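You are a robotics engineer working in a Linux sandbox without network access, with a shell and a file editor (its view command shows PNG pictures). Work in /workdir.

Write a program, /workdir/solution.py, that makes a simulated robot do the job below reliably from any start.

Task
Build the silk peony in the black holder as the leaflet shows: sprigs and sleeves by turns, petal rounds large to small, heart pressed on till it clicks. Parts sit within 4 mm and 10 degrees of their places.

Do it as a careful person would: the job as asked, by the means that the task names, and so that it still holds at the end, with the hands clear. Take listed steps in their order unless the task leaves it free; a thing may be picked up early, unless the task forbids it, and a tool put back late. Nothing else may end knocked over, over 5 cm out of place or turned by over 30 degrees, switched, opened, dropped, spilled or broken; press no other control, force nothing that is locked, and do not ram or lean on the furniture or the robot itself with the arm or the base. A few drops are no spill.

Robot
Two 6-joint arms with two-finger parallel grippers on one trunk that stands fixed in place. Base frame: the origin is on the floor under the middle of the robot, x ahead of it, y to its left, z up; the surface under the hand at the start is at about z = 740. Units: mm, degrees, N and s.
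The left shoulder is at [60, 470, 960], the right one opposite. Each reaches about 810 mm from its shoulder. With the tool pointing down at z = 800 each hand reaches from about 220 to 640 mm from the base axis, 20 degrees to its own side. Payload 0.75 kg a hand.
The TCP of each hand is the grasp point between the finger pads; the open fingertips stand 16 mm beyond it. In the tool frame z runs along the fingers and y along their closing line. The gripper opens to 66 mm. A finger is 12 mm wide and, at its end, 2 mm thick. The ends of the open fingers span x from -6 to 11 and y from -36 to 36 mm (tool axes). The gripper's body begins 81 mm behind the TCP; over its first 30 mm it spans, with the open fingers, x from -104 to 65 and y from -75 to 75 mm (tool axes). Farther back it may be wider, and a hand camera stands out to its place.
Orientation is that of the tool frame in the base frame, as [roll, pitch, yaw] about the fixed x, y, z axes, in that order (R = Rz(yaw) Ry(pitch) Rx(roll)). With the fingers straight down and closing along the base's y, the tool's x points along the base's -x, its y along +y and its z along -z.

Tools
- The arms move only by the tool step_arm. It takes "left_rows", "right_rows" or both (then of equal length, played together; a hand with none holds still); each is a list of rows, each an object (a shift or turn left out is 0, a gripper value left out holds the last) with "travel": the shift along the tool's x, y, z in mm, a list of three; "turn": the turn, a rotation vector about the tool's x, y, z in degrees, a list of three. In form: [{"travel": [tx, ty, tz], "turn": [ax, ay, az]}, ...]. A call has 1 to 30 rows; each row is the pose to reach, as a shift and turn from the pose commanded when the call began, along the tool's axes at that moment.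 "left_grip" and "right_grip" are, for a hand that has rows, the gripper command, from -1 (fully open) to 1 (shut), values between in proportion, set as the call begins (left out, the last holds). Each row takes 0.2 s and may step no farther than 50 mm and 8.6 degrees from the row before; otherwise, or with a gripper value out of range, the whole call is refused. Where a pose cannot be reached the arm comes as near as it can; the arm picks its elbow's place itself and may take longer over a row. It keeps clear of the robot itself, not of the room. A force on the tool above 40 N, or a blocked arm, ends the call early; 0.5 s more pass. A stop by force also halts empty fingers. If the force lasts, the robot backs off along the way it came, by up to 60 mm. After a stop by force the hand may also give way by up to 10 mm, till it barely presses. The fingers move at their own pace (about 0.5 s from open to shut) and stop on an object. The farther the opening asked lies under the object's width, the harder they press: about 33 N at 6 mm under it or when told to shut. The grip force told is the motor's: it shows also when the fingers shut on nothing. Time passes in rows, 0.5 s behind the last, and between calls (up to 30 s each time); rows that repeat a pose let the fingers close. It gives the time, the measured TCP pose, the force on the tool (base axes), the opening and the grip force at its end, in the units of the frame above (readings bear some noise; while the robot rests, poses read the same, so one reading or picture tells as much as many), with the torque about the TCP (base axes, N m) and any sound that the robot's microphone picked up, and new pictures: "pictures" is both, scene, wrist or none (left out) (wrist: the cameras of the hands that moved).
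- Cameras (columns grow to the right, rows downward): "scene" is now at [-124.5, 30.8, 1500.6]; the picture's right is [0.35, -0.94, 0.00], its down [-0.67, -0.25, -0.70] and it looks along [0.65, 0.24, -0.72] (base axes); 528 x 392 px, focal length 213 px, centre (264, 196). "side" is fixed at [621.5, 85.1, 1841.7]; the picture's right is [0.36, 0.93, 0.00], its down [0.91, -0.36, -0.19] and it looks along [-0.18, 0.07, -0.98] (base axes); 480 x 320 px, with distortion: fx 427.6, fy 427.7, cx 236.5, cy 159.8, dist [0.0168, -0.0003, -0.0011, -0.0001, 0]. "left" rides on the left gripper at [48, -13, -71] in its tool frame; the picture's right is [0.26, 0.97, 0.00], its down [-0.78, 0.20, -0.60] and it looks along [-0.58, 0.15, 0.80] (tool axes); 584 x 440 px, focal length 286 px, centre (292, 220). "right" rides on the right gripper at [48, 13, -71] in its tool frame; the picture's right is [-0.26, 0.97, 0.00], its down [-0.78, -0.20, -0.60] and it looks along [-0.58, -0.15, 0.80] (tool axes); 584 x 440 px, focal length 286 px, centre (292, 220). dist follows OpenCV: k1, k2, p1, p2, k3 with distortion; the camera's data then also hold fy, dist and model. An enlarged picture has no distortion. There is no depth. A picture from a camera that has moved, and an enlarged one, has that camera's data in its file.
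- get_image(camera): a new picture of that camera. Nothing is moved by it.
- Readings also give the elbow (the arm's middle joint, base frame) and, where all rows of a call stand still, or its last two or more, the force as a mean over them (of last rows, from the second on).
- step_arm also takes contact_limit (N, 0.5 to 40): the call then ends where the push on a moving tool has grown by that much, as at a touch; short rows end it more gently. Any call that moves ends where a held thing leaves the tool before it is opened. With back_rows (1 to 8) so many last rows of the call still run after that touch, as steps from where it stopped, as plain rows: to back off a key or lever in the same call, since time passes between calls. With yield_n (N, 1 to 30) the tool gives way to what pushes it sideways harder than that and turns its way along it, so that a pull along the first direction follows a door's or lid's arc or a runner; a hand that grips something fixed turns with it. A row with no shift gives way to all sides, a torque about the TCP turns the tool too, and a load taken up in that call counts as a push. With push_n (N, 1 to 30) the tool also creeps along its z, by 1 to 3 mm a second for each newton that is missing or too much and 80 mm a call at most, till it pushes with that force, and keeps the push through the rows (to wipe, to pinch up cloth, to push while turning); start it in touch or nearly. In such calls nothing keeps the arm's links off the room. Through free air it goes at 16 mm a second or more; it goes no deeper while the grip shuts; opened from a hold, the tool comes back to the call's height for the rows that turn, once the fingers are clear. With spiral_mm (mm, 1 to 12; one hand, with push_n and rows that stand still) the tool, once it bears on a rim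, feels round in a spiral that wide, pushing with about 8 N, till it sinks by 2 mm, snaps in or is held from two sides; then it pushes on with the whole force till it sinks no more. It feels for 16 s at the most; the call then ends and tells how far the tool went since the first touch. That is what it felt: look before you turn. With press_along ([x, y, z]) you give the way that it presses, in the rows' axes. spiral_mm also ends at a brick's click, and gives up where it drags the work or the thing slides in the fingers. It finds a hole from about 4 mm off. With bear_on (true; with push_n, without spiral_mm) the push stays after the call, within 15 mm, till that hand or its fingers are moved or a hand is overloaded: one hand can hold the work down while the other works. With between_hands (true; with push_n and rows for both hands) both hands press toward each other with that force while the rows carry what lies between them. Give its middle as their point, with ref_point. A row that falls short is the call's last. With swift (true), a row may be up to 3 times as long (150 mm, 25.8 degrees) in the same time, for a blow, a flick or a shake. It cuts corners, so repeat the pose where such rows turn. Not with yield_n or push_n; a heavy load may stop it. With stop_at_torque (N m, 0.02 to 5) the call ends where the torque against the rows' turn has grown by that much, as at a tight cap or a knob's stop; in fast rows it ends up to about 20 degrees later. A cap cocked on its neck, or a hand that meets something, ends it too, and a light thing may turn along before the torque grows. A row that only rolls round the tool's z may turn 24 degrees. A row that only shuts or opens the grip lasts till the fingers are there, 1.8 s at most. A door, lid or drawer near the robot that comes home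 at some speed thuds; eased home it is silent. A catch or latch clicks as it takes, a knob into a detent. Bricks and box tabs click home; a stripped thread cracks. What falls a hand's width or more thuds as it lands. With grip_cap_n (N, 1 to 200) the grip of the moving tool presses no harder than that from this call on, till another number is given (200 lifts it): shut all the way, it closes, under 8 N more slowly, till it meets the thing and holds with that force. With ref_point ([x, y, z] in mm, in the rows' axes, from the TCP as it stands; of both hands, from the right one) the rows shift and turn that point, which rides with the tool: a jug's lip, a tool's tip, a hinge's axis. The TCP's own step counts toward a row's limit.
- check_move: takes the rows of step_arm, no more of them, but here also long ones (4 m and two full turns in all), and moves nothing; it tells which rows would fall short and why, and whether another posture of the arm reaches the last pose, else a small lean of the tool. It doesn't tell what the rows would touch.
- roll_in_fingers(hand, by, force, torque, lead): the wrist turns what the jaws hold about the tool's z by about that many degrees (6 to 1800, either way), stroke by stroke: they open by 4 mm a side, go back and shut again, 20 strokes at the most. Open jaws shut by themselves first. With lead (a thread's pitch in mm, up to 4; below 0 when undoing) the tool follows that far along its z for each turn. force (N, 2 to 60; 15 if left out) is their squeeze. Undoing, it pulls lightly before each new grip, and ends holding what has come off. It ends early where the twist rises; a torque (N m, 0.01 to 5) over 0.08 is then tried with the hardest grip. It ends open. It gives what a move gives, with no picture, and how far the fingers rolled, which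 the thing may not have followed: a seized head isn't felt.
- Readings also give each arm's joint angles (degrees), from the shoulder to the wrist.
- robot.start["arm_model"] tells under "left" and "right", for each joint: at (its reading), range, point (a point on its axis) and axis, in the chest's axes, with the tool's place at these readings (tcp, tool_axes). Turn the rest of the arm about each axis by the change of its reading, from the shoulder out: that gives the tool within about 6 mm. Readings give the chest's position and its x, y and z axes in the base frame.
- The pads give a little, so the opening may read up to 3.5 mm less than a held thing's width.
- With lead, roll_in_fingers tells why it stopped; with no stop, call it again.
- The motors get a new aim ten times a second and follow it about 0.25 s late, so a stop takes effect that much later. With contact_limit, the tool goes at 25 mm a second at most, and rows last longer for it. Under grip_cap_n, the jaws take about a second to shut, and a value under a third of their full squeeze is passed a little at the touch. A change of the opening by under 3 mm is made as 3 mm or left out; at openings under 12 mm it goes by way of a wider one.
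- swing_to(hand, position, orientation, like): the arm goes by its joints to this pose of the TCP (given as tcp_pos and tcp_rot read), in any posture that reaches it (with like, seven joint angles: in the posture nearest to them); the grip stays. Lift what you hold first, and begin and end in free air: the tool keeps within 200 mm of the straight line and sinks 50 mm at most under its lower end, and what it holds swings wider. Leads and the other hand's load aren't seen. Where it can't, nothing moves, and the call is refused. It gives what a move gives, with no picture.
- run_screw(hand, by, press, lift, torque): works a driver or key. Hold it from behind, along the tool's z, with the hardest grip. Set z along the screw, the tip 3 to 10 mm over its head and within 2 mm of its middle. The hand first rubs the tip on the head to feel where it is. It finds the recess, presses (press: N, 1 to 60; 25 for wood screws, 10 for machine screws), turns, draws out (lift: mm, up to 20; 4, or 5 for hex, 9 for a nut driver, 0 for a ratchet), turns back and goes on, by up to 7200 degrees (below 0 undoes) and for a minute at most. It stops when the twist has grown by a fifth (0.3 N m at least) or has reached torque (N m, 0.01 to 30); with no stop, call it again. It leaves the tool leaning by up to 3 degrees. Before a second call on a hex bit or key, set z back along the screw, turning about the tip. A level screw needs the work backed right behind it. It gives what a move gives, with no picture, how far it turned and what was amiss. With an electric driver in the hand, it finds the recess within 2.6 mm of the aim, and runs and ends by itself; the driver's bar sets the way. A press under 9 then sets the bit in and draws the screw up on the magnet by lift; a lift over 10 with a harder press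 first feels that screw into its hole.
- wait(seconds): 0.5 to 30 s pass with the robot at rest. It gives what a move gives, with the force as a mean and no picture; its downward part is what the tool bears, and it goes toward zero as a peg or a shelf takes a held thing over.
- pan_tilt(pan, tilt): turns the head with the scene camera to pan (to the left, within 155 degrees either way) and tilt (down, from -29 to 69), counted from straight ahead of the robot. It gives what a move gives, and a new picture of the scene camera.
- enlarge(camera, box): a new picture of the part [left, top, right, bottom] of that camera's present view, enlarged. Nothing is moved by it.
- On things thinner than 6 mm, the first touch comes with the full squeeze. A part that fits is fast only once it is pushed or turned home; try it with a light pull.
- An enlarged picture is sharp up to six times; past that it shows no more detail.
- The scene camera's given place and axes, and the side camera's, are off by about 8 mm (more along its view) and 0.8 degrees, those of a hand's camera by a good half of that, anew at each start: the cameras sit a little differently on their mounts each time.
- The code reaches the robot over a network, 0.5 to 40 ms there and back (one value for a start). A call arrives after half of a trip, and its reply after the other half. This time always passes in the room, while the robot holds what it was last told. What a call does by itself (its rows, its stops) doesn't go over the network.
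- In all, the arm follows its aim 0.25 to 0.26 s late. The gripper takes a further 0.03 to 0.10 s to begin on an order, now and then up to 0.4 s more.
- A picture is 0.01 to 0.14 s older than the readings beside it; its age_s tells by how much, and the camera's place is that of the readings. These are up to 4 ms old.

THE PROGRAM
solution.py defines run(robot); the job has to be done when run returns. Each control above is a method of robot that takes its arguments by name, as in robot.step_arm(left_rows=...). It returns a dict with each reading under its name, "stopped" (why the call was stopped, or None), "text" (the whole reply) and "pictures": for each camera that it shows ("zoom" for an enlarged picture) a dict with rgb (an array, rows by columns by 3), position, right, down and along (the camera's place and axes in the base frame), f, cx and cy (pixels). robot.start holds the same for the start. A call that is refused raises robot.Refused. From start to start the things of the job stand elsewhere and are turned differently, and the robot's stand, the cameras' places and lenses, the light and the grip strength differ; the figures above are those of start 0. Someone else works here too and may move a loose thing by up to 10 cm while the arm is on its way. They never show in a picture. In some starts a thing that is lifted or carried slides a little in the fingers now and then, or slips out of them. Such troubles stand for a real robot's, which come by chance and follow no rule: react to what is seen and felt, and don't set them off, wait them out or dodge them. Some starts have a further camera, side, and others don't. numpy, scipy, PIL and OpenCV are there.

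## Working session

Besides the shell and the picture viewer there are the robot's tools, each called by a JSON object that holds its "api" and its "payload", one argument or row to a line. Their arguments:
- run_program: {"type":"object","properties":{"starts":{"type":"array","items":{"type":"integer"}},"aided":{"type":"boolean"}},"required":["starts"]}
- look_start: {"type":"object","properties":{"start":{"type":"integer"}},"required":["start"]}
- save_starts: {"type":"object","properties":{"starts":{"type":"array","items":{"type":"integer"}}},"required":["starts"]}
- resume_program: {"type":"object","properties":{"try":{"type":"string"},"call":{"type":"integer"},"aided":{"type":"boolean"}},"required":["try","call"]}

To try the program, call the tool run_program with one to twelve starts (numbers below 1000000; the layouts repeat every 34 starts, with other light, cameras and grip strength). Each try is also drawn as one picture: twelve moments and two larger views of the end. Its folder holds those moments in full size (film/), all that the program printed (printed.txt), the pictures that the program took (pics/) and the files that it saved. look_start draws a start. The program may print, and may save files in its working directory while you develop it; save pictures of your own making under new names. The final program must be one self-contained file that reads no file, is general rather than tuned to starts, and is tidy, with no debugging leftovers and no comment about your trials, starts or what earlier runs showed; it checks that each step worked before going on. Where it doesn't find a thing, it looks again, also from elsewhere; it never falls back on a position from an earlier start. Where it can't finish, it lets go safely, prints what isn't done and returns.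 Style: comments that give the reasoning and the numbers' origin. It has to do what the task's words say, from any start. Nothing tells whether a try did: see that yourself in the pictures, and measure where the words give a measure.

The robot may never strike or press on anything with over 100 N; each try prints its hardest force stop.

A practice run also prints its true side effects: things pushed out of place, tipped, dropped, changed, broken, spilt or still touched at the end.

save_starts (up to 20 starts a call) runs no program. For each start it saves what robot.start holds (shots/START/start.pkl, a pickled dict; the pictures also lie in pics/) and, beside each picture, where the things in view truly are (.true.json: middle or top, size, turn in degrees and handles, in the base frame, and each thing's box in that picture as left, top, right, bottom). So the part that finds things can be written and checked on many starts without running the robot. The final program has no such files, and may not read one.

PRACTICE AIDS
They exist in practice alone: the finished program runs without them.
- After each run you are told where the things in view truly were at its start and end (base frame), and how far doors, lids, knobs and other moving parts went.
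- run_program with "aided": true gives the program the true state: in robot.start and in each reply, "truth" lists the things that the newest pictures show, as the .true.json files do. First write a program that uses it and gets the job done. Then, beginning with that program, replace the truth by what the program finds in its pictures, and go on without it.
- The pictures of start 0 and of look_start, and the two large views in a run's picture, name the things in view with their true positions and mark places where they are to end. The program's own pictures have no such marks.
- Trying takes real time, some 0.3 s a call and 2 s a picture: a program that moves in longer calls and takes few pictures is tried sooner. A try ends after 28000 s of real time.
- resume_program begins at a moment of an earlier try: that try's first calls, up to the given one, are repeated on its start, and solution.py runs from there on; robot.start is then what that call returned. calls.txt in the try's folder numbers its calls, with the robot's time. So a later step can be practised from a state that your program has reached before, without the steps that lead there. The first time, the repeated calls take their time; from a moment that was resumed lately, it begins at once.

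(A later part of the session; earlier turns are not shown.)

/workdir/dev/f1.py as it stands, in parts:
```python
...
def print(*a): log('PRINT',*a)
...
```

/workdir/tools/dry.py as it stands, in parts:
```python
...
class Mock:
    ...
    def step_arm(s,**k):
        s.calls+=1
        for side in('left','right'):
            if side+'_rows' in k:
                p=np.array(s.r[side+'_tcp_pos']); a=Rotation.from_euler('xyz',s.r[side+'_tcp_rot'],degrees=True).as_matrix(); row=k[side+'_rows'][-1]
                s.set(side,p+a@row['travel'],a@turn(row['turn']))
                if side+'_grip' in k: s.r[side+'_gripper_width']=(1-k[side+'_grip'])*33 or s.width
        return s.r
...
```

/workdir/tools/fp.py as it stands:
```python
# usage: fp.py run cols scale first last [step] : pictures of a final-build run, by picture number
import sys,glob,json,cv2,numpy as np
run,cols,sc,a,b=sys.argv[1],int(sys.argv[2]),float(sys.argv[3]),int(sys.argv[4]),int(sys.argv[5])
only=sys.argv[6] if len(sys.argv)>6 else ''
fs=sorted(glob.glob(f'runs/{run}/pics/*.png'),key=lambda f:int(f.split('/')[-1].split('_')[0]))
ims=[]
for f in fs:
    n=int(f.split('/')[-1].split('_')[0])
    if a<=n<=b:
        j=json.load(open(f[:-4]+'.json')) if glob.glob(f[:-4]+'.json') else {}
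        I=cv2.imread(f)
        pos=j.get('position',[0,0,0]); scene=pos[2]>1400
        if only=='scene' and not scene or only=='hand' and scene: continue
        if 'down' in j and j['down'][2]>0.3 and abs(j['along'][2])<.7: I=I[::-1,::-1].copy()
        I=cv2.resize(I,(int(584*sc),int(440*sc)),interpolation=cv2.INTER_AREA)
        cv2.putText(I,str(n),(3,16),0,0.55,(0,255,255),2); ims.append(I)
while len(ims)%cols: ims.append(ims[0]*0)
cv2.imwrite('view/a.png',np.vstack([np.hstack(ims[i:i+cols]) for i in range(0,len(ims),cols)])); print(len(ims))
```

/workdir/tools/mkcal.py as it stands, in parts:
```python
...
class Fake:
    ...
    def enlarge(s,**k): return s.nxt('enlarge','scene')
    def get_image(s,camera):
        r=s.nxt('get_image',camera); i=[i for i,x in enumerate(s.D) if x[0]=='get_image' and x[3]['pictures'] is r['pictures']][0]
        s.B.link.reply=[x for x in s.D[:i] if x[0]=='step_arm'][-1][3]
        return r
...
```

View /workdir/view/b.png

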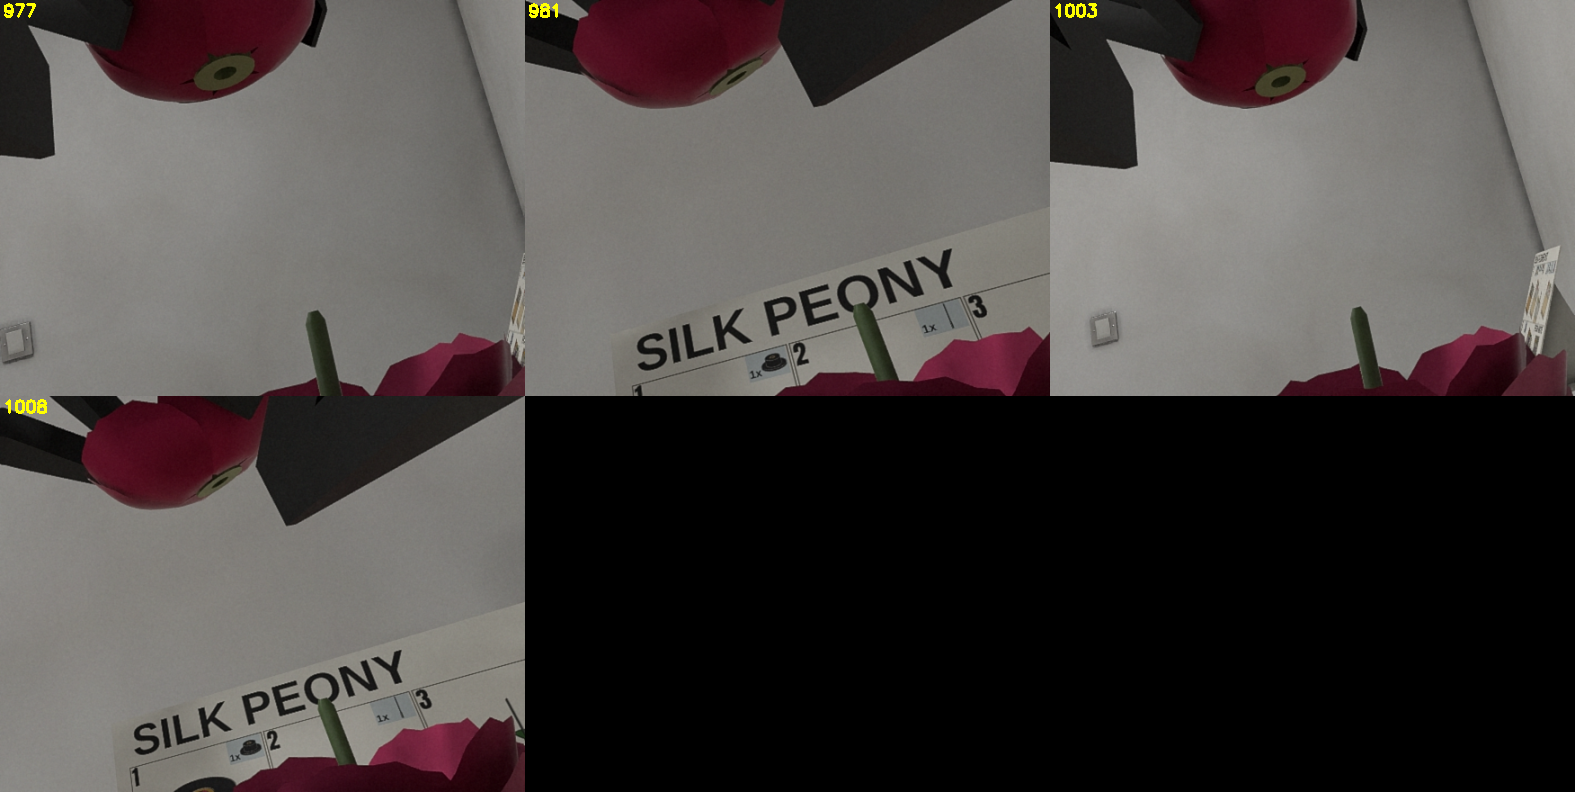

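View /workdir/view/c.png

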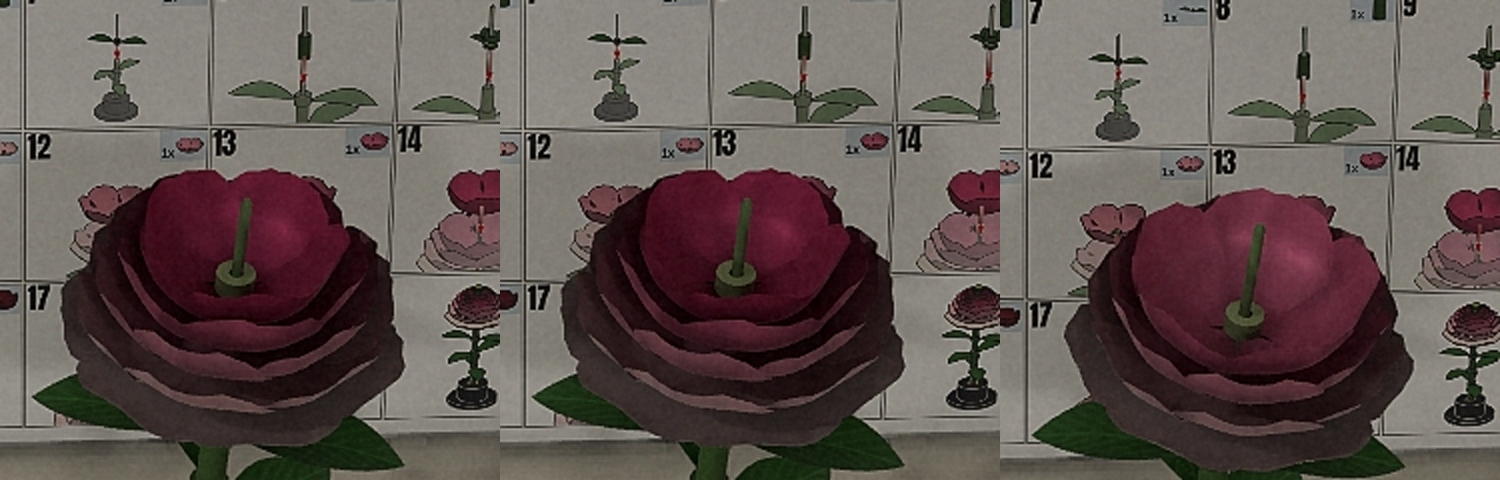

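```bash
cd /workdir; cat tools/b2.sh dev/f1.py src/dev_head.py; cat src/35_close.py; sed -n 1,125p src/30_survey.py; sh tools/b2.sh dev/f1.py
```

```text
cd /workdir; cat src/[0-9]*.py src/dev_head.py "$@" > solution.py; python3 -m py_compile solution.py
main=run
def print(*a): log('PRINT',*a)
def run(robot): guarded(main,robot)
import pickle, time, traceback
np.set_printoptions(precision=2, suppress=True, linewidth=220)
class Rec:
    n=0; t=0
    def __init__(s,robot): s.r=robot; s.start=robot.start; s.Refused=robot.Refused; dump('start',pack(robot.start))
    def __getattr__(s,name):
        def call(**k):
            r=getattr(s.r,name)(**k); Rec.n+=1; Rec.t=r.get('time',Rec.t)
            if 'heard' in r.get('text',''): log('HEARD',[l for l in r['text'].split('\n') if 'heard' in l])
            dump(name,Rec.n,{a:b for a,b in k.items() if 'rows' not in a},pack(r)); return r
        return call
def log(*a):
    with open('log.txt','a') as f: f.write(f'{Rec.n} {Rec.t:.0f}s '+' '.join(str(x) for x in a)+'\n')
def pack(r):
    r=dict(r)
    r['pictures']={k:dict(v,rgb=cv2.imencode('.png',v['rgb'])[1].tobytes()) for k,v in r.get('pictures',{}).items()}
    return r
def dump(tag,*a):
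    with open('data.pkl','ab') as f: pickle.dump((tag,)+a,f)
_view=Arm.view
def view(self,picture):
    v=_view(self,picture); dump('view',Rec.n,self.side,v.place,v.axes,self.white); return v
Arm.view=view
def guarded(f,robot):
    try: f(Rec(robot))
    except Exception: log(traceback.format_exc()[-900:])
# ------------------------------------------------------------ close pictures

def summit(score, cell, span):
    """The middle of the peak at cell, to a fraction of a cell."""
    near = score[cell[0] - span:cell[0] + span + 1, cell[1] - span:cell[1] + span + 1]
    return np.array(cell) - span + ndimage.center_of_mass(np.maximum(near - 0.9 * near.max(), 0))


def match_hole(view, white, part, window, middle):
    """Pixel of a dark spot in a ring of the part's colour, within window mm of middle; None if there is none.

    The picture is drawn onto the hub's level face, where the hole is round again."""
    step = 0.25 if window < 15 else 0.4
    chart = Chart(middle - window - 18, middle + window + 18, middle[2], step)
    rgb, seen = chart.draw([view])
    colours = Colours(rgb, white, 0.3 / step)
    hole, rim = (6, 10.5) if part.kind == "holder" else (2.5, 5.2)
    ring = disc(rim / step, (hole + 0.5) / step)
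    dark = mean_over(colours.light, disc((hole - 0.2) / step))
    score = mean_over(colours.light, ring) - dark
    red, blue = mean_over(colours.red, ring), mean_over(colours.blue, ring)
    if part.kind == "round":
        cup = mean_over(colours.red, disc(17 / step, 12 / step))
        fits = (blue < -0.08) & (red < cup - 0.04)
        if view.place[2] > middle[2] + 30:      # from above the cup lies all round it, and its colour tells the rounds apart
            fits &= abs(np.log((abs(cup) + 0.2) / (CUP_RED[part.width] + 0.2))) < 0.3
    elif part.kind in ("holder", "stamen"):
        fits = (blue < (-0.3 if part.kind == "stamen" else -0.12)) & (red > 0)      # glare pales the brass
    else:
        fits = (blue < -0.2) & (red < (0.05 if part.kind == "heart" else -0.15))
    # An edge or a shadow is dark on one side only; a hole is darker than every side of its ring.
    smooth, reach = cv2.GaussianBlur(colours.light, (0, 0), 0.7 / step), (hole + rim) / 2 / step
    least = np.min([ndimage.shift(smooth, way[:2], order=0, mode="nearest") for way in circle(0, reach, 8)], 0) - dark
    fits &= (least > 0.08) & ~grown(~seen, rim / step) & (norm(chart.points - middle) < window)
    if not fits.any():
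        return None
    cell = np.unravel_index(np.where(fits, score + least, 0).argmax(), chart.shape)
    return view.pixel(chart.point(summit(score, cell, int(1.5 / step))))


def find_hole(view, white, part, window):
    """Pixel of the hole in the top of a standing part; None unless the view looks well down on it."""
    if view.shows(part.top) and unit(part.top - view.place)[2] < -0.6:
        return match_hole(view, white, part, window, part.top)
    return None


# The ends that are found by their outline: radius at each height, counted from the end.
ENDS = {"wire": ((1.1, 0), (2.1, -2.5), (2.1, -4)), "stem": ((4.5, 0), (5.5, 2), (5.5, 8)),
        "stamen": ((6.5, 0), (6.5, 5)), "heart": ((6, 0), (6, 6))}


def find_end(view, white, kind, end, window):
    """Pixel of such an end, which is upright: its outline must be filled with its colour, and have none round it."""
    step, sight, length = 0.1, end - view.place, abs(ENDS[kind][-1][1])
    span, across = np.arange(-window - 10, window + 10, step), unit(np.cross(sight, UP))
    points = end + span[:, None, None] * UP + span[:, None] * across
    colours = Colours(cv2.remap(view.rgb, view.pixel(points).astype(np.float32), None, cv2.INTER_LINEAR), white, 1.5)
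    if kind in ("stamen", "heart"):
        tint = (colours["gold"] | colours["lime"]) & (colours.strength > 0.4)
    else:
        tint = np.clip(np.minimum(-colours.red, -colours.blue) / 0.15, 0, 1)
    squash = np.array([1, sight[2] / norm(sight[:2])])      # how a level circle appears on this upright plane
    outline = np.concatenate([circle(0, radius)[:, :2] * squash + [0, height] for radius, height in ENDS[kind]])
    rod = cv2.fillConvexPoly(np.zeros((161, 161), np.uint8), cv2.convexHull(np.rint(80 + outline / step).astype(np.int32)), 1) > 0
    near = abs(np.arange(-80, 81) * step)[:, None] < length
    score = mean_over(tint, np.float32(rod & near)) - mean_over(tint, np.float32(grown(rod, 1.5 / step) & ~rod & near))
    cell = np.unravel_index(np.where(norm(points - end) < window, score, 0).argmax(), score.shape)
    if score[cell] < 0.35:
        return None
    return view.pixel(end + (span[0] + step * summit(score, cell, 5)) @ np.array([UP, across]))


def triangulate(views, pixels):
    """The point that the views show in these pixels, and how far it is from the farthest of their rays."""
    places, rays = np.array([view.place for view in views]), np.array([view.ray(pixel) for view, pixel in zip(views, pixels)])
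    across = np.eye(3) - np.einsum("ki,kj->kij", rays, rays)
    point = np.linalg.solve(across.sum(0), np.einsum("kij,kj->i", across, places))
    return point, norm(np.einsum("kij,kj->ki", across, point - places)).max()


# Outlines of the small parts: radius at each height.
PROFILE = {"sleeve": ((5.5, 0), (5.5, 22)), "stem": ((4.5, 0), (5.5, 2), (5.5, 60), (4.5, 62)), "stamen": ((6.5, 0), (11.2, 14.5), (10.4, 15.8)),
           "heart": ((6, 0), (8.2, 11), (8.2, 13.4), (5.8, 15.6), (3, 16.6), (0, 17)), "calyx": ((6.5, 0), (15.5, 9.5), (6.5, 12))}


def fit_outline(views, white, part):
    """Top and axis of a small part, however it lies, from its outline in several views; and the mean miss in mm."""
    shape = np.concatenate([circle(UP * (height - HUB_HEIGHT[part.kind] / 2), radius) for radius, height in PROFILE[part.kind]])
    middle, ways, reaches, centres = part.middle(), circle(0, 1)[:, :2], [], []
    for view in views:
        colours, scale = Colours(view.rgb, white, 1.5), view.focal / view.depth(middle)
        mask = {"stamen": colours["gold"], "heart": colours["lime"] & (colours.strength > 0.4)}.get(part.kind, colours["green"])
        if part.kind == "stamen" and mask.any():        # without its paler reflection in varnished wood
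            mask &= colours.strength > 0.53 * np.percentile(colours.strength[mask], 90)
        mask = ~grown(~grown(mask, 0.7 * scale), 0.7 * scale)
        if part.kind == "stem":         # without its wire
            mask &= grown(~grown(~mask, 3.5 * scale), 5 * scale)
        patches = [cells[:, ::-1] for cells in blobs(mask, 50 * scale ** 2)]
        if not patches:
            return None, None, np.inf
        pixels = min(patches, key=lambda pixels: norm(pixels.mean(0) - view.pixel(middle)))
        reaches.append((pixels @ ways.T).max(0))
        centres.append(pixels.mean(0))
    middle = triangulate(views, centres)[0]

    def misses(values):             # place, turn, and the arm's play of some 2 mm between the first view and the last
        points, play = values[:3] + shape @ turn([*values[3:5], 0]).T, values[5:]
        return np.concatenate([((view.pixel(points + play * (view is views[0])) @ ways.T).max(0) - reach) * view.depth(middle) / view.focal
                               for view, reach in zip(views, reaches)] + [0.3 * play])

    fits = [least_squares(misses, np.r_[middle, start[:2], 0, 0, 0], loss="soft_l1", f_scale=0.4, x_scale=[1, 1, 1, 5, 5, 1, 1, 1], ftol=1e-3)
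            for start in [np.ones(2), np.array([178, 1]), *circle(0, 90, 6)]]
    best = min(fits, key=lambda fit: fit.cost)
    axis = turn([*best.x[3:5], 0])[:, 2]
    if part.kind in ("sleeve", "stem") and axis @ (part.axis + 0.1 * UP) < 0:       # their ends are alike
        axis = -axis
    return best.x[:3] + axis * HUB_HEIGHT[part.kind] / 2, axis, abs(best.fun).mean()


# ------------------------------------------------------------------ the kit
# Sizes in mm, measured on the parts. Every part but the heart has a 5 mm hole through its hub.

CUP_HEIGHT = {122: 13, 112: 23, 98: 28, 84: 29, 70: 27, 56: 23, 42: 19}                 # by the round's width
CUP_RED = {122: 0.06, 112: 0.21, 98: 0.41, 84: 0.67, 70: 1.1, 56: 1.44, 42: 1.2}        # Colours.red near its hub
HUB_HEIGHT = {"round": 7.5, "sprig": 8.5, "sleeve": 22, "calyx": 12, "stamen": 7, "heart": 16, "holder": 40, "stem": 62}
HUB_RADIUS = {"round": 6.5, "sprig": 6.5, "sleeve": 5.5, "calyx": 6.5, "stamen": 6.5, "heart": 6, "stem": 5.5}
TIPPED = 49                                     # degrees by which the calyx leans when it rests on two of its sepals
STEM_REST, TIP = TABLE + 17, TABLE + 246        # heights of the stem on its rest, and of its tip once it stands

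# The leaflet's steps, as kind and width, and the height of the topmost hub after each. The stem's thick foot ends at 72 mm.
STEPS = ([("stem", 0)] + [("sprig", 0), ("sleeve", 0)] * 3 + [("calyx", 0)] + [("round", width) for width in CUP_HEIGHT]
         + [("stamen", 0), ("heart", 0)])
SEATS = TABLE + 72 + np.cumsum([0] + [HUB_HEIGHT[kind] for kind, _ in STEPS[1:]])


class Part:
    """A thing on the table. top is the upper middle of its hub, yaw the direction of its length."""

    def __init__(self, kind, top, yaw=0.0, width=0):
        self.kind, self.top, self.yaw, self.width = kind, np.array(top, float), yaw, width
        self.axis = UP

    def __str__(self):
        return f"{self.width} mm petal round" if self.width else self.kind

    def lying(self):
        return self.axis[2] < 0.7

    def middle(self):
        return self.top - self.axis * HUB_HEIGHT[self.kind] / 2

    def moved(self, spot, swing):
        """The same part on a spot of the table, turned by swing. What lay stays lying, but for the calyx."""
        part = Part(self.kind, spot + UP * HUB_HEIGHT[self.kind], self.yaw + swing, self.width)
        if self.lying() and self.kind != "calyx":
            part.axis = turn([0, 0, swing]) @ self.axis
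            part.top = spot + UP * HUB_RADIUS[self.kind] + part.axis * HUB_HEIGHT[self.kind]
        return part

    def distance(self, other):
        """From this part's edge to the other's hub."""
        return min(norm((other.top - middle)[:2]) - radius for middle, radius, _ in self.discs())

    def discs(self):
        """What it takes up, as upright cylinders: middle, radius and height of the top."""
        top = self.top
        if self.kind == "round":
            return [(top, self.width / 2, top[2] - HUB_HEIGHT["round"] + CUP_HEIGHT[self.width])]
        if self.kind == "sprig":
            return [(top, 6.5, top[2])] + [(top + way * along * heading(self.yaw), radius, top[2] + 3) for way in (-1, 1)
                                          for along, radius in ((11, 3), (17, 6), (26, 12), (38, 16), (50, 13), (62, 7))]
        if self.kind == "holder":
            return [(top, 30, top[2]), (top, 50, TABLE + 14)]
        radius, height = {"sleeve": (5.5, 0), "calyx": (16, 0), "stamen": (11, 9), "heart": (8, 0), "stem": (6, 174)}[self.kind]
        if self.lying():
            return [(top - self.axis * along, radius, top[2] + radius) for along in range(-height, HUB_HEIGHT[self.kind], 4)]
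        return [(top, radius, top[2] + height)]


# ------------------------------------------------------------------- colours

class Colours:
    """Logarithmic brightness and colour ratios against the table's own colour, which takes out the light's cast."""

    # Hue (the angle of blue/green over red/green) from, to, and least strength of each material.
    KINDS = {"green": (-155, -116, 0.25), "lime": (-116, -92, 0.17), "gold": (-92, -65, 0.42),
             "wood": (-65, -35, 0.2), "pink": (-5, 72, 0.045)}

    def __init__(self, rgb, white, blur=1.0):
        level = np.log((cv2.GaussianBlur(rgb.astype(np.float32), (0, 0), blur) + 6) / (white + 6)).astype(np.float32)
        self.light = level[..., 1]
        self.red, self.blue = level[..., 0] - level[..., 1], level[..., 2] - level[..., 1]
        self.hue, self.strength = np.degrees(np.arctan2(self.blue, self.red)), np.hypot(self.red, self.blue)

    def __getitem__(self, kind):
        low, high, strength = self.KINDS[kind]
        return (self.hue > low) & (self.hue < high) & (self.strength > strength)


def disc(radius, inner=-1.0):
    """A disc or ring with soft edges; radii in pixels."""
    span = np.arange(-np.ceil(radius), np.ceil(radius) + 1)
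    distance = np.hypot(span[:, None], span)
    return (np.clip(radius + 0.5 - distance, 0, 1) * np.clip(distance + 0.5 - inner, 0, 1)).astype(np.float32)


def mean_over(image, kernel):
    return cv2.filter2D(image.astype(np.float32), -1, kernel / kernel.sum(), borderType=cv2.BORDER_REPLICATE)


def grown(mask, radius):
    return cv2.distanceTransform((~mask).astype(np.uint8), cv2.DIST_L2, 5) <= radius


def peaks(score, least, apart):
    """Row and column of the local maxima above least, best first."""
    found = []
    cells = np.argwhere((score > least) & (score == ndimage.maximum_filter(score, 3)))
    for cell in sorted(cells, key=lambda c: -score[tuple(c)]):
        if all(norm(cell - other) > apart for other in found):
            found.append(cell)
    return found


def blobs(mask, least):
    """The cells of each connected patch of at least so many, largest first."""
    labels = ndimage.label(mask, np.ones((3, 3)))[0]
    found = [np.column_stack(cells) for cells in ndimage.value_indices(labels, ignore_value=0).values()]
    return sorted((cells for cells in found if len(cells) >= least), key=len, reverse=True)


class Chart:
    """A level plane as a grid, rows along x and columns along y, on which pictures are seen from straight above."""

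    def __init__(self, low, high, z, step=1.0):
        self.low, self.step = at_height(low, z), step
        x, y = np.meshgrid(np.arange(low[0], high[0], step), np.arange(low[1], high[1], step), indexing="ij")
        self.points, self.shape = np.stack([x, y, np.full(x.shape, z)], -1), x.shape

    def point(self, cell):
        return self.low + self.step * np.r_[cell, 0]

    def cell(self, points):
        return (np.asarray(points)[..., :2] - self.low[:2]) / self.step
```

{"api": "run_program", "payload": {
  "starts": [337,332]
}}

```text
start 337: the program ran to its end; ended at 1651 s after 1150 calls; force stops 0; side effects: none; picture: runs/095_start337/film.png
truly, at the start (base frame, mm): stem holder middle [527.0, -9.0, 760.0], turned -177.0 degrees; flower stem middle [308.0, 52.0, 757.0], turned 180.0 degrees; leaf sprig middle [400.0, -384.0, 746.0], turned -93.0 degrees; stem sleeve middle [426.0, -136.0, 751.0], turned 28.0 degrees; leaf sprig middle [471.0, -333.0, 746.0], turned -86.0 degrees; stem sleeve middle [390.0, -185.0, 751.0], turned -13.0 degrees; leaf sprig middle [538.0, -371.0, 746.0], turned -94.0 degrees; stem sleeve middle [272.0, -476.0, 751.0], turned 77.0 degrees; calyx middle [658.0, -311.0, 746.0], turned -99.0 degrees; petal round middle [622.0, 317.0, 747.0], turned -150.0 degrees; petal round middle [422.0, 173.0, 751.0], turned -84.0 degrees; petal round middle [376.0, 307.0, 754.0], turned 79.0 degrees; petal round middle [557.0, 149.0, 754.0], turned -18.0 degrees; petal round middle [574.0, -180.0, 753.0], turned 3.0 degrees; petal round middle [424.0, -5.0, 752.0], turned 179.0 degrees; petal round middle [491.0, -118.0, 750.0], turned 93.0 degrees
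truly, at the end (base frame, mm): stem holder middle [527.0, -9.0, 760.0], turned -177.0 degrees; flower stem middle [526.0, -9.0, 868.0], turned -83.0 degrees; leaf sprig middle [526.0, -9.0, 849.0], turned 180.0 degrees; stem sleeve middle [526.0, -9.0, 832.0], turned 13.0 degrees; leaf sprig middle [526.0, -10.0, 818.0], turned -43.0 degrees; stem sleeve middle [526.0, -9.0, 863.0], turned 30.0 degrees; leaf sprig middle [527.0, -9.0, 879.0], turned -91.0 degrees; stem sleeve middle [526.0, -10.0, 893.0], turned -108.0 degrees; calyx middle [527.0, -9.0, 910.0], turned -24.0 degrees; petal round middle [527.0, -9.0, 923.0], turned -161.0 degrees; petal round middle [527.0, -9.0, 935.0], turned -72.0 degrees; petal round middle [526.0, -9.0, 945.0], turned 108.0 degrees; petal round middle [526.0, -9.0, 953.0], turned -29.0 degrees; petal round middle [526.0, -9.0, 959.0], turned 47.0 degrees; petal round middle [526.0, -9.0, 965.0], turned 157.0 degrees; petal round middle [526.0, -9.0, 971.0], turned 120.0 degrees

start 332: the program ran to its end; ended at 1606 s after 1152 calls; force stops 0; side effects: none; picture: runs/095_start332/film.png
truly, at the start (base frame, mm): stem holder middle [482.0, 142.0, 760.0], turned 142.0 degrees; flower stem middle [343.0, 213.0, 757.0], turned -176.0 degrees; leaf sprig middle [453.0, -197.0, 746.0], turned -90.0 degrees; stem sleeve middle [416.0, 37.0, 751.0], turned 164.0 degrees; leaf sprig middle [517.0, -196.0, 746.0], turned -84.0 degrees; stem sleeve middle [381.0, -127.0, 745.0], turned 98.0 degrees; leaf sprig middle [610.0, -236.0, 746.0], turned -87.0 degrees; stem sleeve middle [457.0, -306.0, 751.0], turned 13.0 degrees; calyx middle [515.0, -328.0, 746.0], turned -9.0 degrees; petal round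 middle [703.0, 444.0, 747.0], turned -2.0 degrees; petal round middle [455.0, 328.0, 751.0], turned -3.0 degrees; petal round middle [493.0, 463.0, 754.0], turned -74.0 degrees; petal round middle [602.0, 304.0, 754.0], turned -173.0 degrees; petal round middle [612.0, -51.0, 753.0], turned -173.0 degrees; petal round middle [440.0, -44.0, 752.0], turned -98.0 degrees; petal round middle [518.0, -28.0, 750.0], turned 62.0 degrees
truly, at the end (base frame, mm): stem holder middle [482.0, 142.0, 760.0], turned 142.0 degrees; flower stem middle [483.0, 142.0, 868.0], turned -77.0 degrees; leaf sprig middle [483.0, 143.0, 818.0], turned -40.0 degrees; stem sleeve middle [483.0, 142.0, 832.0], turned 175.0 degrees; leaf sprig middle [483.0, 142.0, 849.0], turned -161.0 degrees; stem sleeve middle [483.0, 142.0, 863.0], turned -45.0 degrees; leaf sprig middle [484.0, 142.0, 879.0], turned -109.0 degrees; stem sleeve middle [482.0, 142.0, 893.0], turned 44.0 degrees; calyx middle [483.0, 142.0, 910.0], turned 28.0 degrees; petal round middle [482.0, 143.0, 923.0], turned -39.0 degrees; petal round middle [483.0, 142.0, 935.0], turned -18.0 degrees; petal round middle [483.0, 142.0, 945.0], turned -110.0 degrees; petal round middle [483.0, 142.0, 953.0], turned 165.0 degrees; petal round middle [483.0, 143.0, 959.0], turned 167.0 degrees; petal round middle [483.0, 143.0, 965.0], turned -78.0 degrees; petal round middle [483.0, 142.0, 971.0], turned 15.0 degrees
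```

```bash
cd /workdir; for r in 095_start337 095_start332; do echo $r; grep -E "PRINT|TROUBLE|HEARD" runs/$r/log.txt | cut -c1-170; grep -A32 "gripped 56" runs/$r/log.txt | grep -E "gripped|sight|above|enter|led|opened|confirm" | cut -c1-170 | head -16; done; sed -n 120,180p src/50_room.py
```

```text
095_start337
1144 1636s HEARD ['heard: snap']
1150 1651s PRINT The peony is built, and its heart has clicked home.
942 1345s gripped 56 mm petal round 54.5 -22.434125343962783 43 [-0.69 -0.   -0.73] [20.41  0.   22.62]
954 1370s sight 56 mm petal round mouth [-0.27 -0.18  0.16] 0.41 end [ 0.37 -0.34  0.37] 0.2
962 1382s above 1 [-0.2  -0.27 -1.17]
963 1383s enter [-0.33  0.47 -0.77] [4.3, -2.8, 5.4]
964 1384s enter [-0.14  0.44  2.93] [4.2, -3.5, 4.0]
965 1385s enter [0.19 0.27 6.04] [4.8, -4.4, 5.1]
966 1386s led 18.28871609729359 [ 0.96  0.1  19.04]
967 1387s opened 60 60.5
970 1393s confirm ('round', 56) 14.5
983 1409s gripped 42 mm petal round 40.3 69.04978521190768 37 [-0.6 -0.  -0.8] [14.96  0.   19.8 ]
993 1421s opened 54 54.4
1007 1444s gripped 42 mm petal round 40.9 -71.0035408517495 40 [-0.64  0.   -0.77] [15.33  0.   19.84]
095_start332
212 297s HEARD ['heard: thud']
1146 1593s HEARD ['heard: snap']
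1152 1606s PRINT The peony is built, and its heart has clicked home.
939 1325s gripped 56 mm petal round 54.1 -53.719696062188135 18 [-0.3  -0.   -0.95] [11.6   0.   27.43]
950 1345s sight 56 mm petal round mouth [-0.34  0.01 -0.06] 0.18 end [0.26 0.1  1.89] 0.25
971 1366s above 13 [-0.02 -0.51  0.45]
972 1367s enter [0.58 1.24 0.28] [10.0, -6.4, 3.4]
973 1367s enter [0.29 1.05 2.38] [10.1, -8.7, 4.4]
974 1368s enter [0.01 0.16 5.88] [10.5, -8.6, 3.8]
976 1370s led 15.450790803743896 [-0.4  -0.87 13.71]
977 1371s opened 60 59.5
980 1376s confirm ('round', 56) 14.5
993 1395s gripped 42 mm petal round 39.8 -2.4806173597480523 43 [-0.68  0.   -0.73] [14.15 -0.   18.56]
1005 1418s sight 42 mm petal round mouth [-0.18  0.06 -0.25] 0.22 end [-0.41 -1.31  3.67] 0.14
1026 1440s above 13 [-0.39 -0.94  2.98]
1027 1441s enter [-0.71  0.01  3.37] [-3.4, 3.6, 2.5]
1028 1442s enter [-1.81  0.82  3.58] [1.3, -0.6, 5.2]
1029 1442s enter [0.18 0.58 7.46] [1.7, -0.6, 3.7]
    first = np.clip(room_at(start)[0], -30, 5)      # an arm that starts within the margins only has to draw away
    if advance(start, goal) is goal:
        return [goal]
    trees, ways = ([[start]], [[goal]]), []
    for count in range(600):
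        target = start + (goal - start) * random.uniform() + random.normal(size=6) * [15, 20, 20, 5, 10, 5]
        one = grow(trees[count % 2], np.clip(target, np.r_[JOINT_LOW[:4], 15, JOINT_LOW[5]], JOINT_HIGH))
        other = grow(trees[1 - count % 2], one[-1])
        if other[-1] is one[-1]:
            ways.append(shorten(other + one[-2::-1] if count % 2 else one + other[-2::-1]))
            if len(ways) == 8:
                break
    return min(ways, key=lambda way: norm(np.diff(way, axis=0) * weights).sum())[1:] if ways else None


# -------------------------------------------------------------------- grasps

# Height of the fingertips over the part's underside, its width there, the opening to come down with, and the squeeze.
# The calyx's sepals leave only the top of its hub free, and a hard squeeze wedges the fingers on them.
# The stamen ring is held by its filaments.
GRIP = {"round": (3.8, 13, 21, 200), "sprig": (3.5, 13, 22, 200), "sleeve": (11, 11, 30, 200), "calyx": (8.5, 13, 18, 12),
        "stamen": (10, 21, 30, 10), "heart": (11, 16, 27, 200), "stem": (52, 11, 36, 200)}
STEEPEST = {70: 30, 84: 34, 98: 40, 122: 55}        # the most that fingers in a cup can lean without touching its rim; else 43
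# The two smallest cups leave no room for fingers round their hubs. They are held by the rim, 9 mm up the fingers.
OUTSIDE = {42: (18, 40, 54, 10), 56: (22, 54, 66, 10)}
# A tipped calyx is pinched by its sepals, only to set it up again. Fingers across a lying stamen ring must leave its hub in sight.
TOPPLED = {"calyx": (3, 30, 50, 10), "stamen": (13, 21, 30, 10), "sleeve": (11, 11, 24, 200)}


class Grasp:
    """The fingers close level, leaning by tilt toward yaw; their point offset (tool axes) comes to point."""

    def __init__(self, part, yaw, tilt):
        self.yaw, self.tilt, self.axes = yaw, tilt, lean(yaw, tilt)
        grip = TOPPLED[part.kind] if part.kind in TOPPLED and part.lying() else OUTSIDE.get(part.width, GRIP[part.kind])
        self.height, self.width, self.opening, self.force = grip
        axis, self.point = part.axis, part.top - part.axis * (HUB_HEIGHT[part.kind] - self.height)
        if part.lying():                # the fingertips reach past its axis, as far as the table lets them
            self.offset = PAD - [0, 0, 5 if part.kind == "stem" and self.point[2] > STEM_REST - 4 else 2]
            if part.kind == "sleeve" and axis @ self.axes[:, 2] > 0:
                axis = -axis
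        elif part.width in OUTSIDE:
            self.offset = PAD - [0, 0, 9]
        else:                           # the lower corner of a leaning fingertip stays close to that height
            drop = 0.7 if part.kind == "calyx" else 1.8
            self.offset = PAD + [np.sign(tilt) * np.clip(5.2 - drop / max(abs(np.sin(np.radians(tilt))), 0.1), 0, 3), 0, 0]
            if part.kind in ("round", "sprig"):     # a steep fingertip rises past a low hub within 3 mm, and would squeeze it out
                self.offset -= self.axes.T @ heading(yaw) * max(tilt - 28, 0) / 6
        self.tcp = self.point - self.axes @ self.offset
        # A toppled part can be taken in one way only, so the fingers may then brush a leaf, which is charted 3 mm too high.
        self.room = -5 if part.lying() and part.kind != "stem" else 0.5
        self.up = unit(self.axes.T @ axis * [1, 0, 1])      # the part's axis and the middle of its underside, in tool axes
        self.foot = self.offset - self.up * self.height

    def upright(self, yaw, askew=0):
        """Tool axes that hold the part upright, or leaning by askew with the hand."""
        return lean(yaw, np.degrees(np.arctan2(-self.up[0], -self.up[2])) + askew)
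```

```bash
cd /workdir; grep -h "sight 56" runs/0[6-9]*/log.txt | sed 's/.*end//' | awk '{print}' | tr -d '[]' | awk '{printf "%.1f,%.1f,%.1f(%.1f) ", $1,$2,$3,$4} END{print ""; print NR}' | fold -w 220; echo; grep -h "sight 42" runs/0[6-9]*/log.txt | sed 's/.*end//' | tr -d '[]' | awk '{printf "%.1f,%.1f,%.1f(%.1f) ", $1,$2,$3,$4} END{print ""; print NR}' | fold -w 220 | tail -8
```

```text
1.2,-0.6,3.5(0.1) 0.5,-2.0,-0.3(0.1) 1.3,-0.3,1.6(0.1) 0.5,0.0,1.5(0.1) 1.4,0.5,-0.0(0.1) 0.9,-1.6,0.3(0.1) 0.5,-1.0,0.1(0.0) 1.6,1.1,1.0(0.2) 1.6,-0.2,0.8(0.2) 0.1,-1.7,-0.4(0.1) 1.1,0.2,1.8(0.0) 0.5,-0.6,3.2(0.0) 0.1,-
1.0,0.5(0.1) 1.1,-1.5,-0.7(0.0) 1.2,0.5,1.3(0.2) 1.5,0.6,0.1(0.2) 0.9,0.0,1.8(0.1) 0.2,-1.7,-0.8(0.0) 1.0,-0.7,1.7(0.0) 1.9,-1.8,1.3(0.1) -1.0,-1.6,3.5(0.0) 0.6,-0.9,1.1(0.0) 2.7,-0.3,1.0(0.0) -0.3,-3.0,1.7(0.1) 1.5,-0.8
,-0.5(0.1) 2.2,-1.3,3.8(0.1) 2.6,-2.1,1.7(0.2) 0.3,-1.0,-0.1(0.1) 0.5,-0.8,2.4(0.1) 1.6,-0.6,0.5(0.2) 1.3,-1.1,1.4(0.1) 1.4,-0.7,1.0(0.1) 2.3,-1.4,3.4(0.1) 0.9,-0.1,0.6(0.1) -0.2,-1.3,1.0(0.1) 2.4,0.4,1.0(0.1) 1.8,-1.7,1
.7(0.0) -0.2,-0.5,5.1(0.3) 0.4,-1.6,1.3(0.1) -6.8,-1.6,4.7(0.1) 0.0,-0.6,0.4(0.1) 1.0,-0.9,0.1(0.1) 2.1,0.7,1.6(0.1) 0.6,-2.7,6.2(0.1) 2.4,-1.4,2.3(0.1) 0.2,-1.8,0.3(0.0) -1.6,-0.9,0.6(0.1) -0.2,2.5,2.2(0.1) -0.0,-1.0,0.
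3(0.0) 0.8,-1.3,-0.5(0.1) 1.1,-1.0,1.5(0.0) 1.1,-1.8,1.4(0.1) 1.9,-0.5,1.0(0.2) 0.3,0.1,1.9(0.2) 0.4,-0.3,0.4(0.2) 
55

1.0,-0.8,6.1(0.1) -0.2,-1.6,2.7(0.1) -0.1,1.2,0.4(0.1) 1.0,-0.8,1.8(0.1) 0.9,0.1,-0.3(0.1) 1.6,-1.4,1.9(0.1) 1.5,-1.0,0.9(0.1) 0.3,-0.3,2.5(0.2) 1.8,-0.1,1.6(0.2) -0.5,-1.1,3.1(0.1) 1.1,0.1,1.1(0.0) 0.9,-0.1,1.4(0.2) 0.0
,-0.2,2.3(0.0) 1.1,-0.8,-0.5(0.1) 0.5,0.2,2.5(0.3) -0.3,0.7,3.2(0.2) 0.3,-0.8,0.9(0.1) -1.0,-2.6,0.6(0.0) 0.8,-1.2,3.5(0.1) 3.6,-2.5,1.3(0.1) 0.7,-1.4,2.0(0.1) 1.5,-3.2,2.3(0.0) 1.4,-1.3,0.2(0.1) 1.8,0.5,0.4(0.0) 0.1,0.1
,3.2(0.1) 2.4,-1.3,1.2(0.2) 0.1,0.4,3.3(0.1) -0.3,0.2,2.4(0.1) 1.4,-1.4,0.8(0.0) 1.1,-0.7,0.7(0.2) 1.3,-1.4,0.7(0.1) 0.8,-0.4,5.8(0.2) -0.4,-0.4,5.9(0.0) 0.4,-2.0,4.4(0.1) 1.7,0.3,0.2(0.0) 1.1,-1.3,0.4(0.1) -0.2,-0.3,1.2
(0.2) 0.4,-1.6,1.7(0.3) -0.9,-0.3,3.8(0.0) 0.0,-0.4,0.3(0.1) 0.3,-1.1,1.1(0.1) 0.8,0.7,2.0(0.1) -1.0,-2.2,4.2(0.2) 1.8,-0.8,-0.8(0.1) -1.1,-1.0,1.3(0.0) -1.2,-0.7,0.7(0.1) 1.4,-0.7,1.2(0.0) -0.1,-2.0,0.2(0.1) 2.2,-2.8,0.
7(0.1) 0.7,-0.8,2.5(0.1) -0.2,-1.3,2.5(0.2) 0.9,0.3,0.6(0.1) -0.4,-1.3,3.7(0.1) 0.4,-0.6,1.4(0.2) 
54
```

```bash
cd /workdir; cat runs/094_start332/printed.txt | cut -c1-200 | head -8; ls runs/094_start332/pics | grep png | sed 's/_.*//' | sort -n | tr '\n' ' ' | cut -c400-1300; cat > dev/p337.py <<'E'
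import numpy as np, cv2
from scipy.spatial.transform import Rotation
def run(robot):
    s=robot.start
    def shot(n):
        p=robot.enlarge(camera='scene',box=[230,75,318,141])['pictures']['zoom']['rgb']
        q=robot.get_image(camera='left')['pictures']['left']['rgb']
        cv2.imwrite(f'z{n}.png',p[...,::-1]); cv2.imwrite(f'l{n}.png',q[...,::-1])
    def show(r): print([ (k,r[k]) for k in ('left_tcp_pos','left_tcp_rot','left_wrist_force','left_gripper_width','left_grip_force')])
    show(s); shot(0)
    r=robot.step_arm(left_rows=[{}],left_grip=1-60/33); show(r); shot(1)
    R=Rotation.from_euler('xyz',r['left_tcp_rot'],degrees=True).as_matrix()
    for n in (2,3):
        r=robot.step_arm(left_rows=[{'travel':(R.T@[0,0,14*k]).tolist()} for k in (1,2)]); show(r); shot(n)
E
cp dev/p337.py solution.py
```

```text
Trying again, since the right arm stopped short: stopped in row 6 (right hand): the held thing left the tool; the commanded pose is now the measured one.
Trying again, since the left arm stopped short: stopped in row 14 (left hand): the held thing left the tool; the commanded pose is now the measured one.
Trying again, since the 84 mm petal round is not where it was, or stands on its head.
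Trying again, since the 84 mm petal round is not where it was, or stands on its head.
Trying again, since the 84 mm petal round is not where it was, or stands on its head.
Trying again, since the 84 mm petal round is not where it was, or stands on its head.
Trying again, since the 84 mm petal round is not where it was, or stands on its head.
Trying again, since the 84 mm petal round is not where it was, or stands on its head.
 582 598 601 627 630 632 649 650 651 652 653 654 655 656 657 658 661 663 689 691 707 710 739 742 744 761 764 792 795 797 814 817 849 852 854 872 875 906 909 911 927 928 929 930 931 932 933 934 935 936 939 941 949 950 951 952 953 954 955 956 957 958 961 963 970 971 972 973 974 975 976 977 978 979 982 984 991 992 993 994 995 996 997 998 999 1000 1003 1005 1012 1013 1014 1015 1016 1017 1018 1019 1020 1021 1024 1026 1034 1035 1036 1037 1038 1039 1040 1041 1042 1043 1046 1048 1055 1056 1057 1058 1059 1060 1061 1062 1063 1064 1067 1069 1076 1077 1078 1079 1080 1081 1082 1083 1084 1085 1088 1090 1097 1098 1099 1100 1101 1102 1103 1104 1105 1106 1110 1112 1119 1120 1121 1122 1123 1124 1125 1126 1127 1128 1131 1133 1140 1141 1142 1143 1144 1145 1146 1147 1148 1149 1152 1154 1161 1162 1163 1164 1165 1166 1167 1168 1169 1170 
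```

{"api": "resume_program", "payload": {
  "try": "094_start337",
  "call": 961
}}

```text
start 337: the program ran to its end; ended at 1401 s after 11 calls; force stops 0; side effects: peony round4 is still touched; picture: runs/096_start337/film.png
truly, at the start (base frame, mm): stem holder middle [527.0, -9.0, 760.0], turned -177.0 degrees; flower stem middle [308.0, 52.0, 757.0], turned 180.0 degrees; leaf sprig middle [400.0, -384.0, 746.0], turned -93.0 degrees; stem sleeve middle [426.0, -136.0, 751.0], turned 28.0 degrees; leaf sprig middle [471.0, -333.0, 746.0], turned -86.0 degrees; stem sleeve middle [390.0, -185.0, 751.0], turned -13.0 degrees; leaf sprig middle [538.0, -371.0, 746.0], turned -94.0 degrees; stem sleeve middle [272.0, -476.0, 751.0], turned 77.0 degrees; calyx middle [658.0, -311.0, 746.0], turned -99.0 degrees; petal round middle [622.0, 317.0, 747.0], turned -150.0 degrees; petal round middle [422.0, 173.0, 751.0], turned -84.0 degrees; petal round middle [376.0, 307.0, 754.0], turned 79.0 degrees; petal round middle [557.0, 149.0, 754.0], turned -18.0 degrees; petal round middle [574.0, -180.0, 753.0], turned 3.0 degrees; petal round middle [424.0, -5.0, 752.0], turned 179.0 degrees; petal round middle [491.0, -118.0, 750.0], turned 93.0 degrees
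truly, at the end (base frame, mm): stem holder middle [527.0, -9.0, 760.0], turned -177.0 degrees; flower stem middle [525.0, -7.0, 868.0], turned -77.0 degrees; leaf sprig middle [526.0, -7.0, 849.0], turned -166.0 degrees; stem sleeve middle [527.0, -8.0, 832.0], turned 14.0 degrees; leaf sprig middle [527.0, -8.0, 818.0], turned -38.0 degrees; stem sleeve middle [526.0, -7.0, 863.0], turned 40.0 degrees; leaf sprig middle [525.0, -6.0, 879.0], turned -91.0 degrees; stem sleeve middle [526.0, -6.0, 893.0], turned -102.0 degrees; calyx middle [525.0, -6.0, 910.0], turned -17.0 degrees; petal round middle [524.0, -5.0, 923.0], turned -155.0 degrees; petal round middle [524.0, -5.0, 935.0], turned -67.0 degrees; petal round middle [524.0, -4.0, 945.0], turned 110.0 degrees; petal round middle [524.0, -5.0, 953.0], turned -22.0 degrees; petal round middle [524.0, -4.0, 1000.0], turned 46.0 degrees; petal round middle [523.0, -4.0, 1006.0], turned 151.0 degrees; petal round middle [491.0, -118.0, 750.0], turned 93.0 degrees
[('left_tcp_pos', [522.0, -1.0, 986.7]), ('left_tcp_rot', [176.3, 44.7, 128.8]), ('left_wrist_force', [-12.3, 12.1, -3.0]), ('left_gripper_width', 50.6), ('left_grip_force', 10.2)]
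[('left_tcp_pos', [522.7, -1.7, 987.6]), ('left_tcp_rot', [176.2, 45.0, 128.7]), ('left_wrist_force', [-4.6, 5.1, 2.3]), ('left_gripper_width', 58.9), ('left_grip_force', 0.0)]
[('left_tcp_pos', [522.8, -1.1, 1003.4]), ('left_tcp_rot', [176.3, 44.0, 128.8]), ('left_wrist_force', [-8.7, 7.7, -5.3]), ('left_gripper_width', 59.4), ('left_grip_force', 0.1)]
[('left_tcp_pos', [523.4, -1.1, 1029.2]), ('left_tcp_rot', [176.3, 43.8, 128.8]), ('left_wrist_force', [-6.7, 7.1, -4.7]), ('left_gripper_width', 59.6), ('left_grip_force', 0.2)]
```

```bash
cd /workdir; cp backup/final_094.py solution.py; python3 - <<'E'
import cv2,numpy as np
r='runs/096_start337/'
a=np.hstack([cv2.resize(cv2.imread(r+f'z{n}.png'),(400,300)) for n in range(4)])
b=np.hstack([cv2.resize(cv2.imread(r+f'l{n}.png'),(400,300)) for n in range(4)])
cv2.imwrite('view/b.png',np.clip(np.vstack([a,b])*1.4,0,255).astype(np.uint8))
E
python3 tools/fp.py 094_start332 6 0.45 905 965
```

```text
30
```

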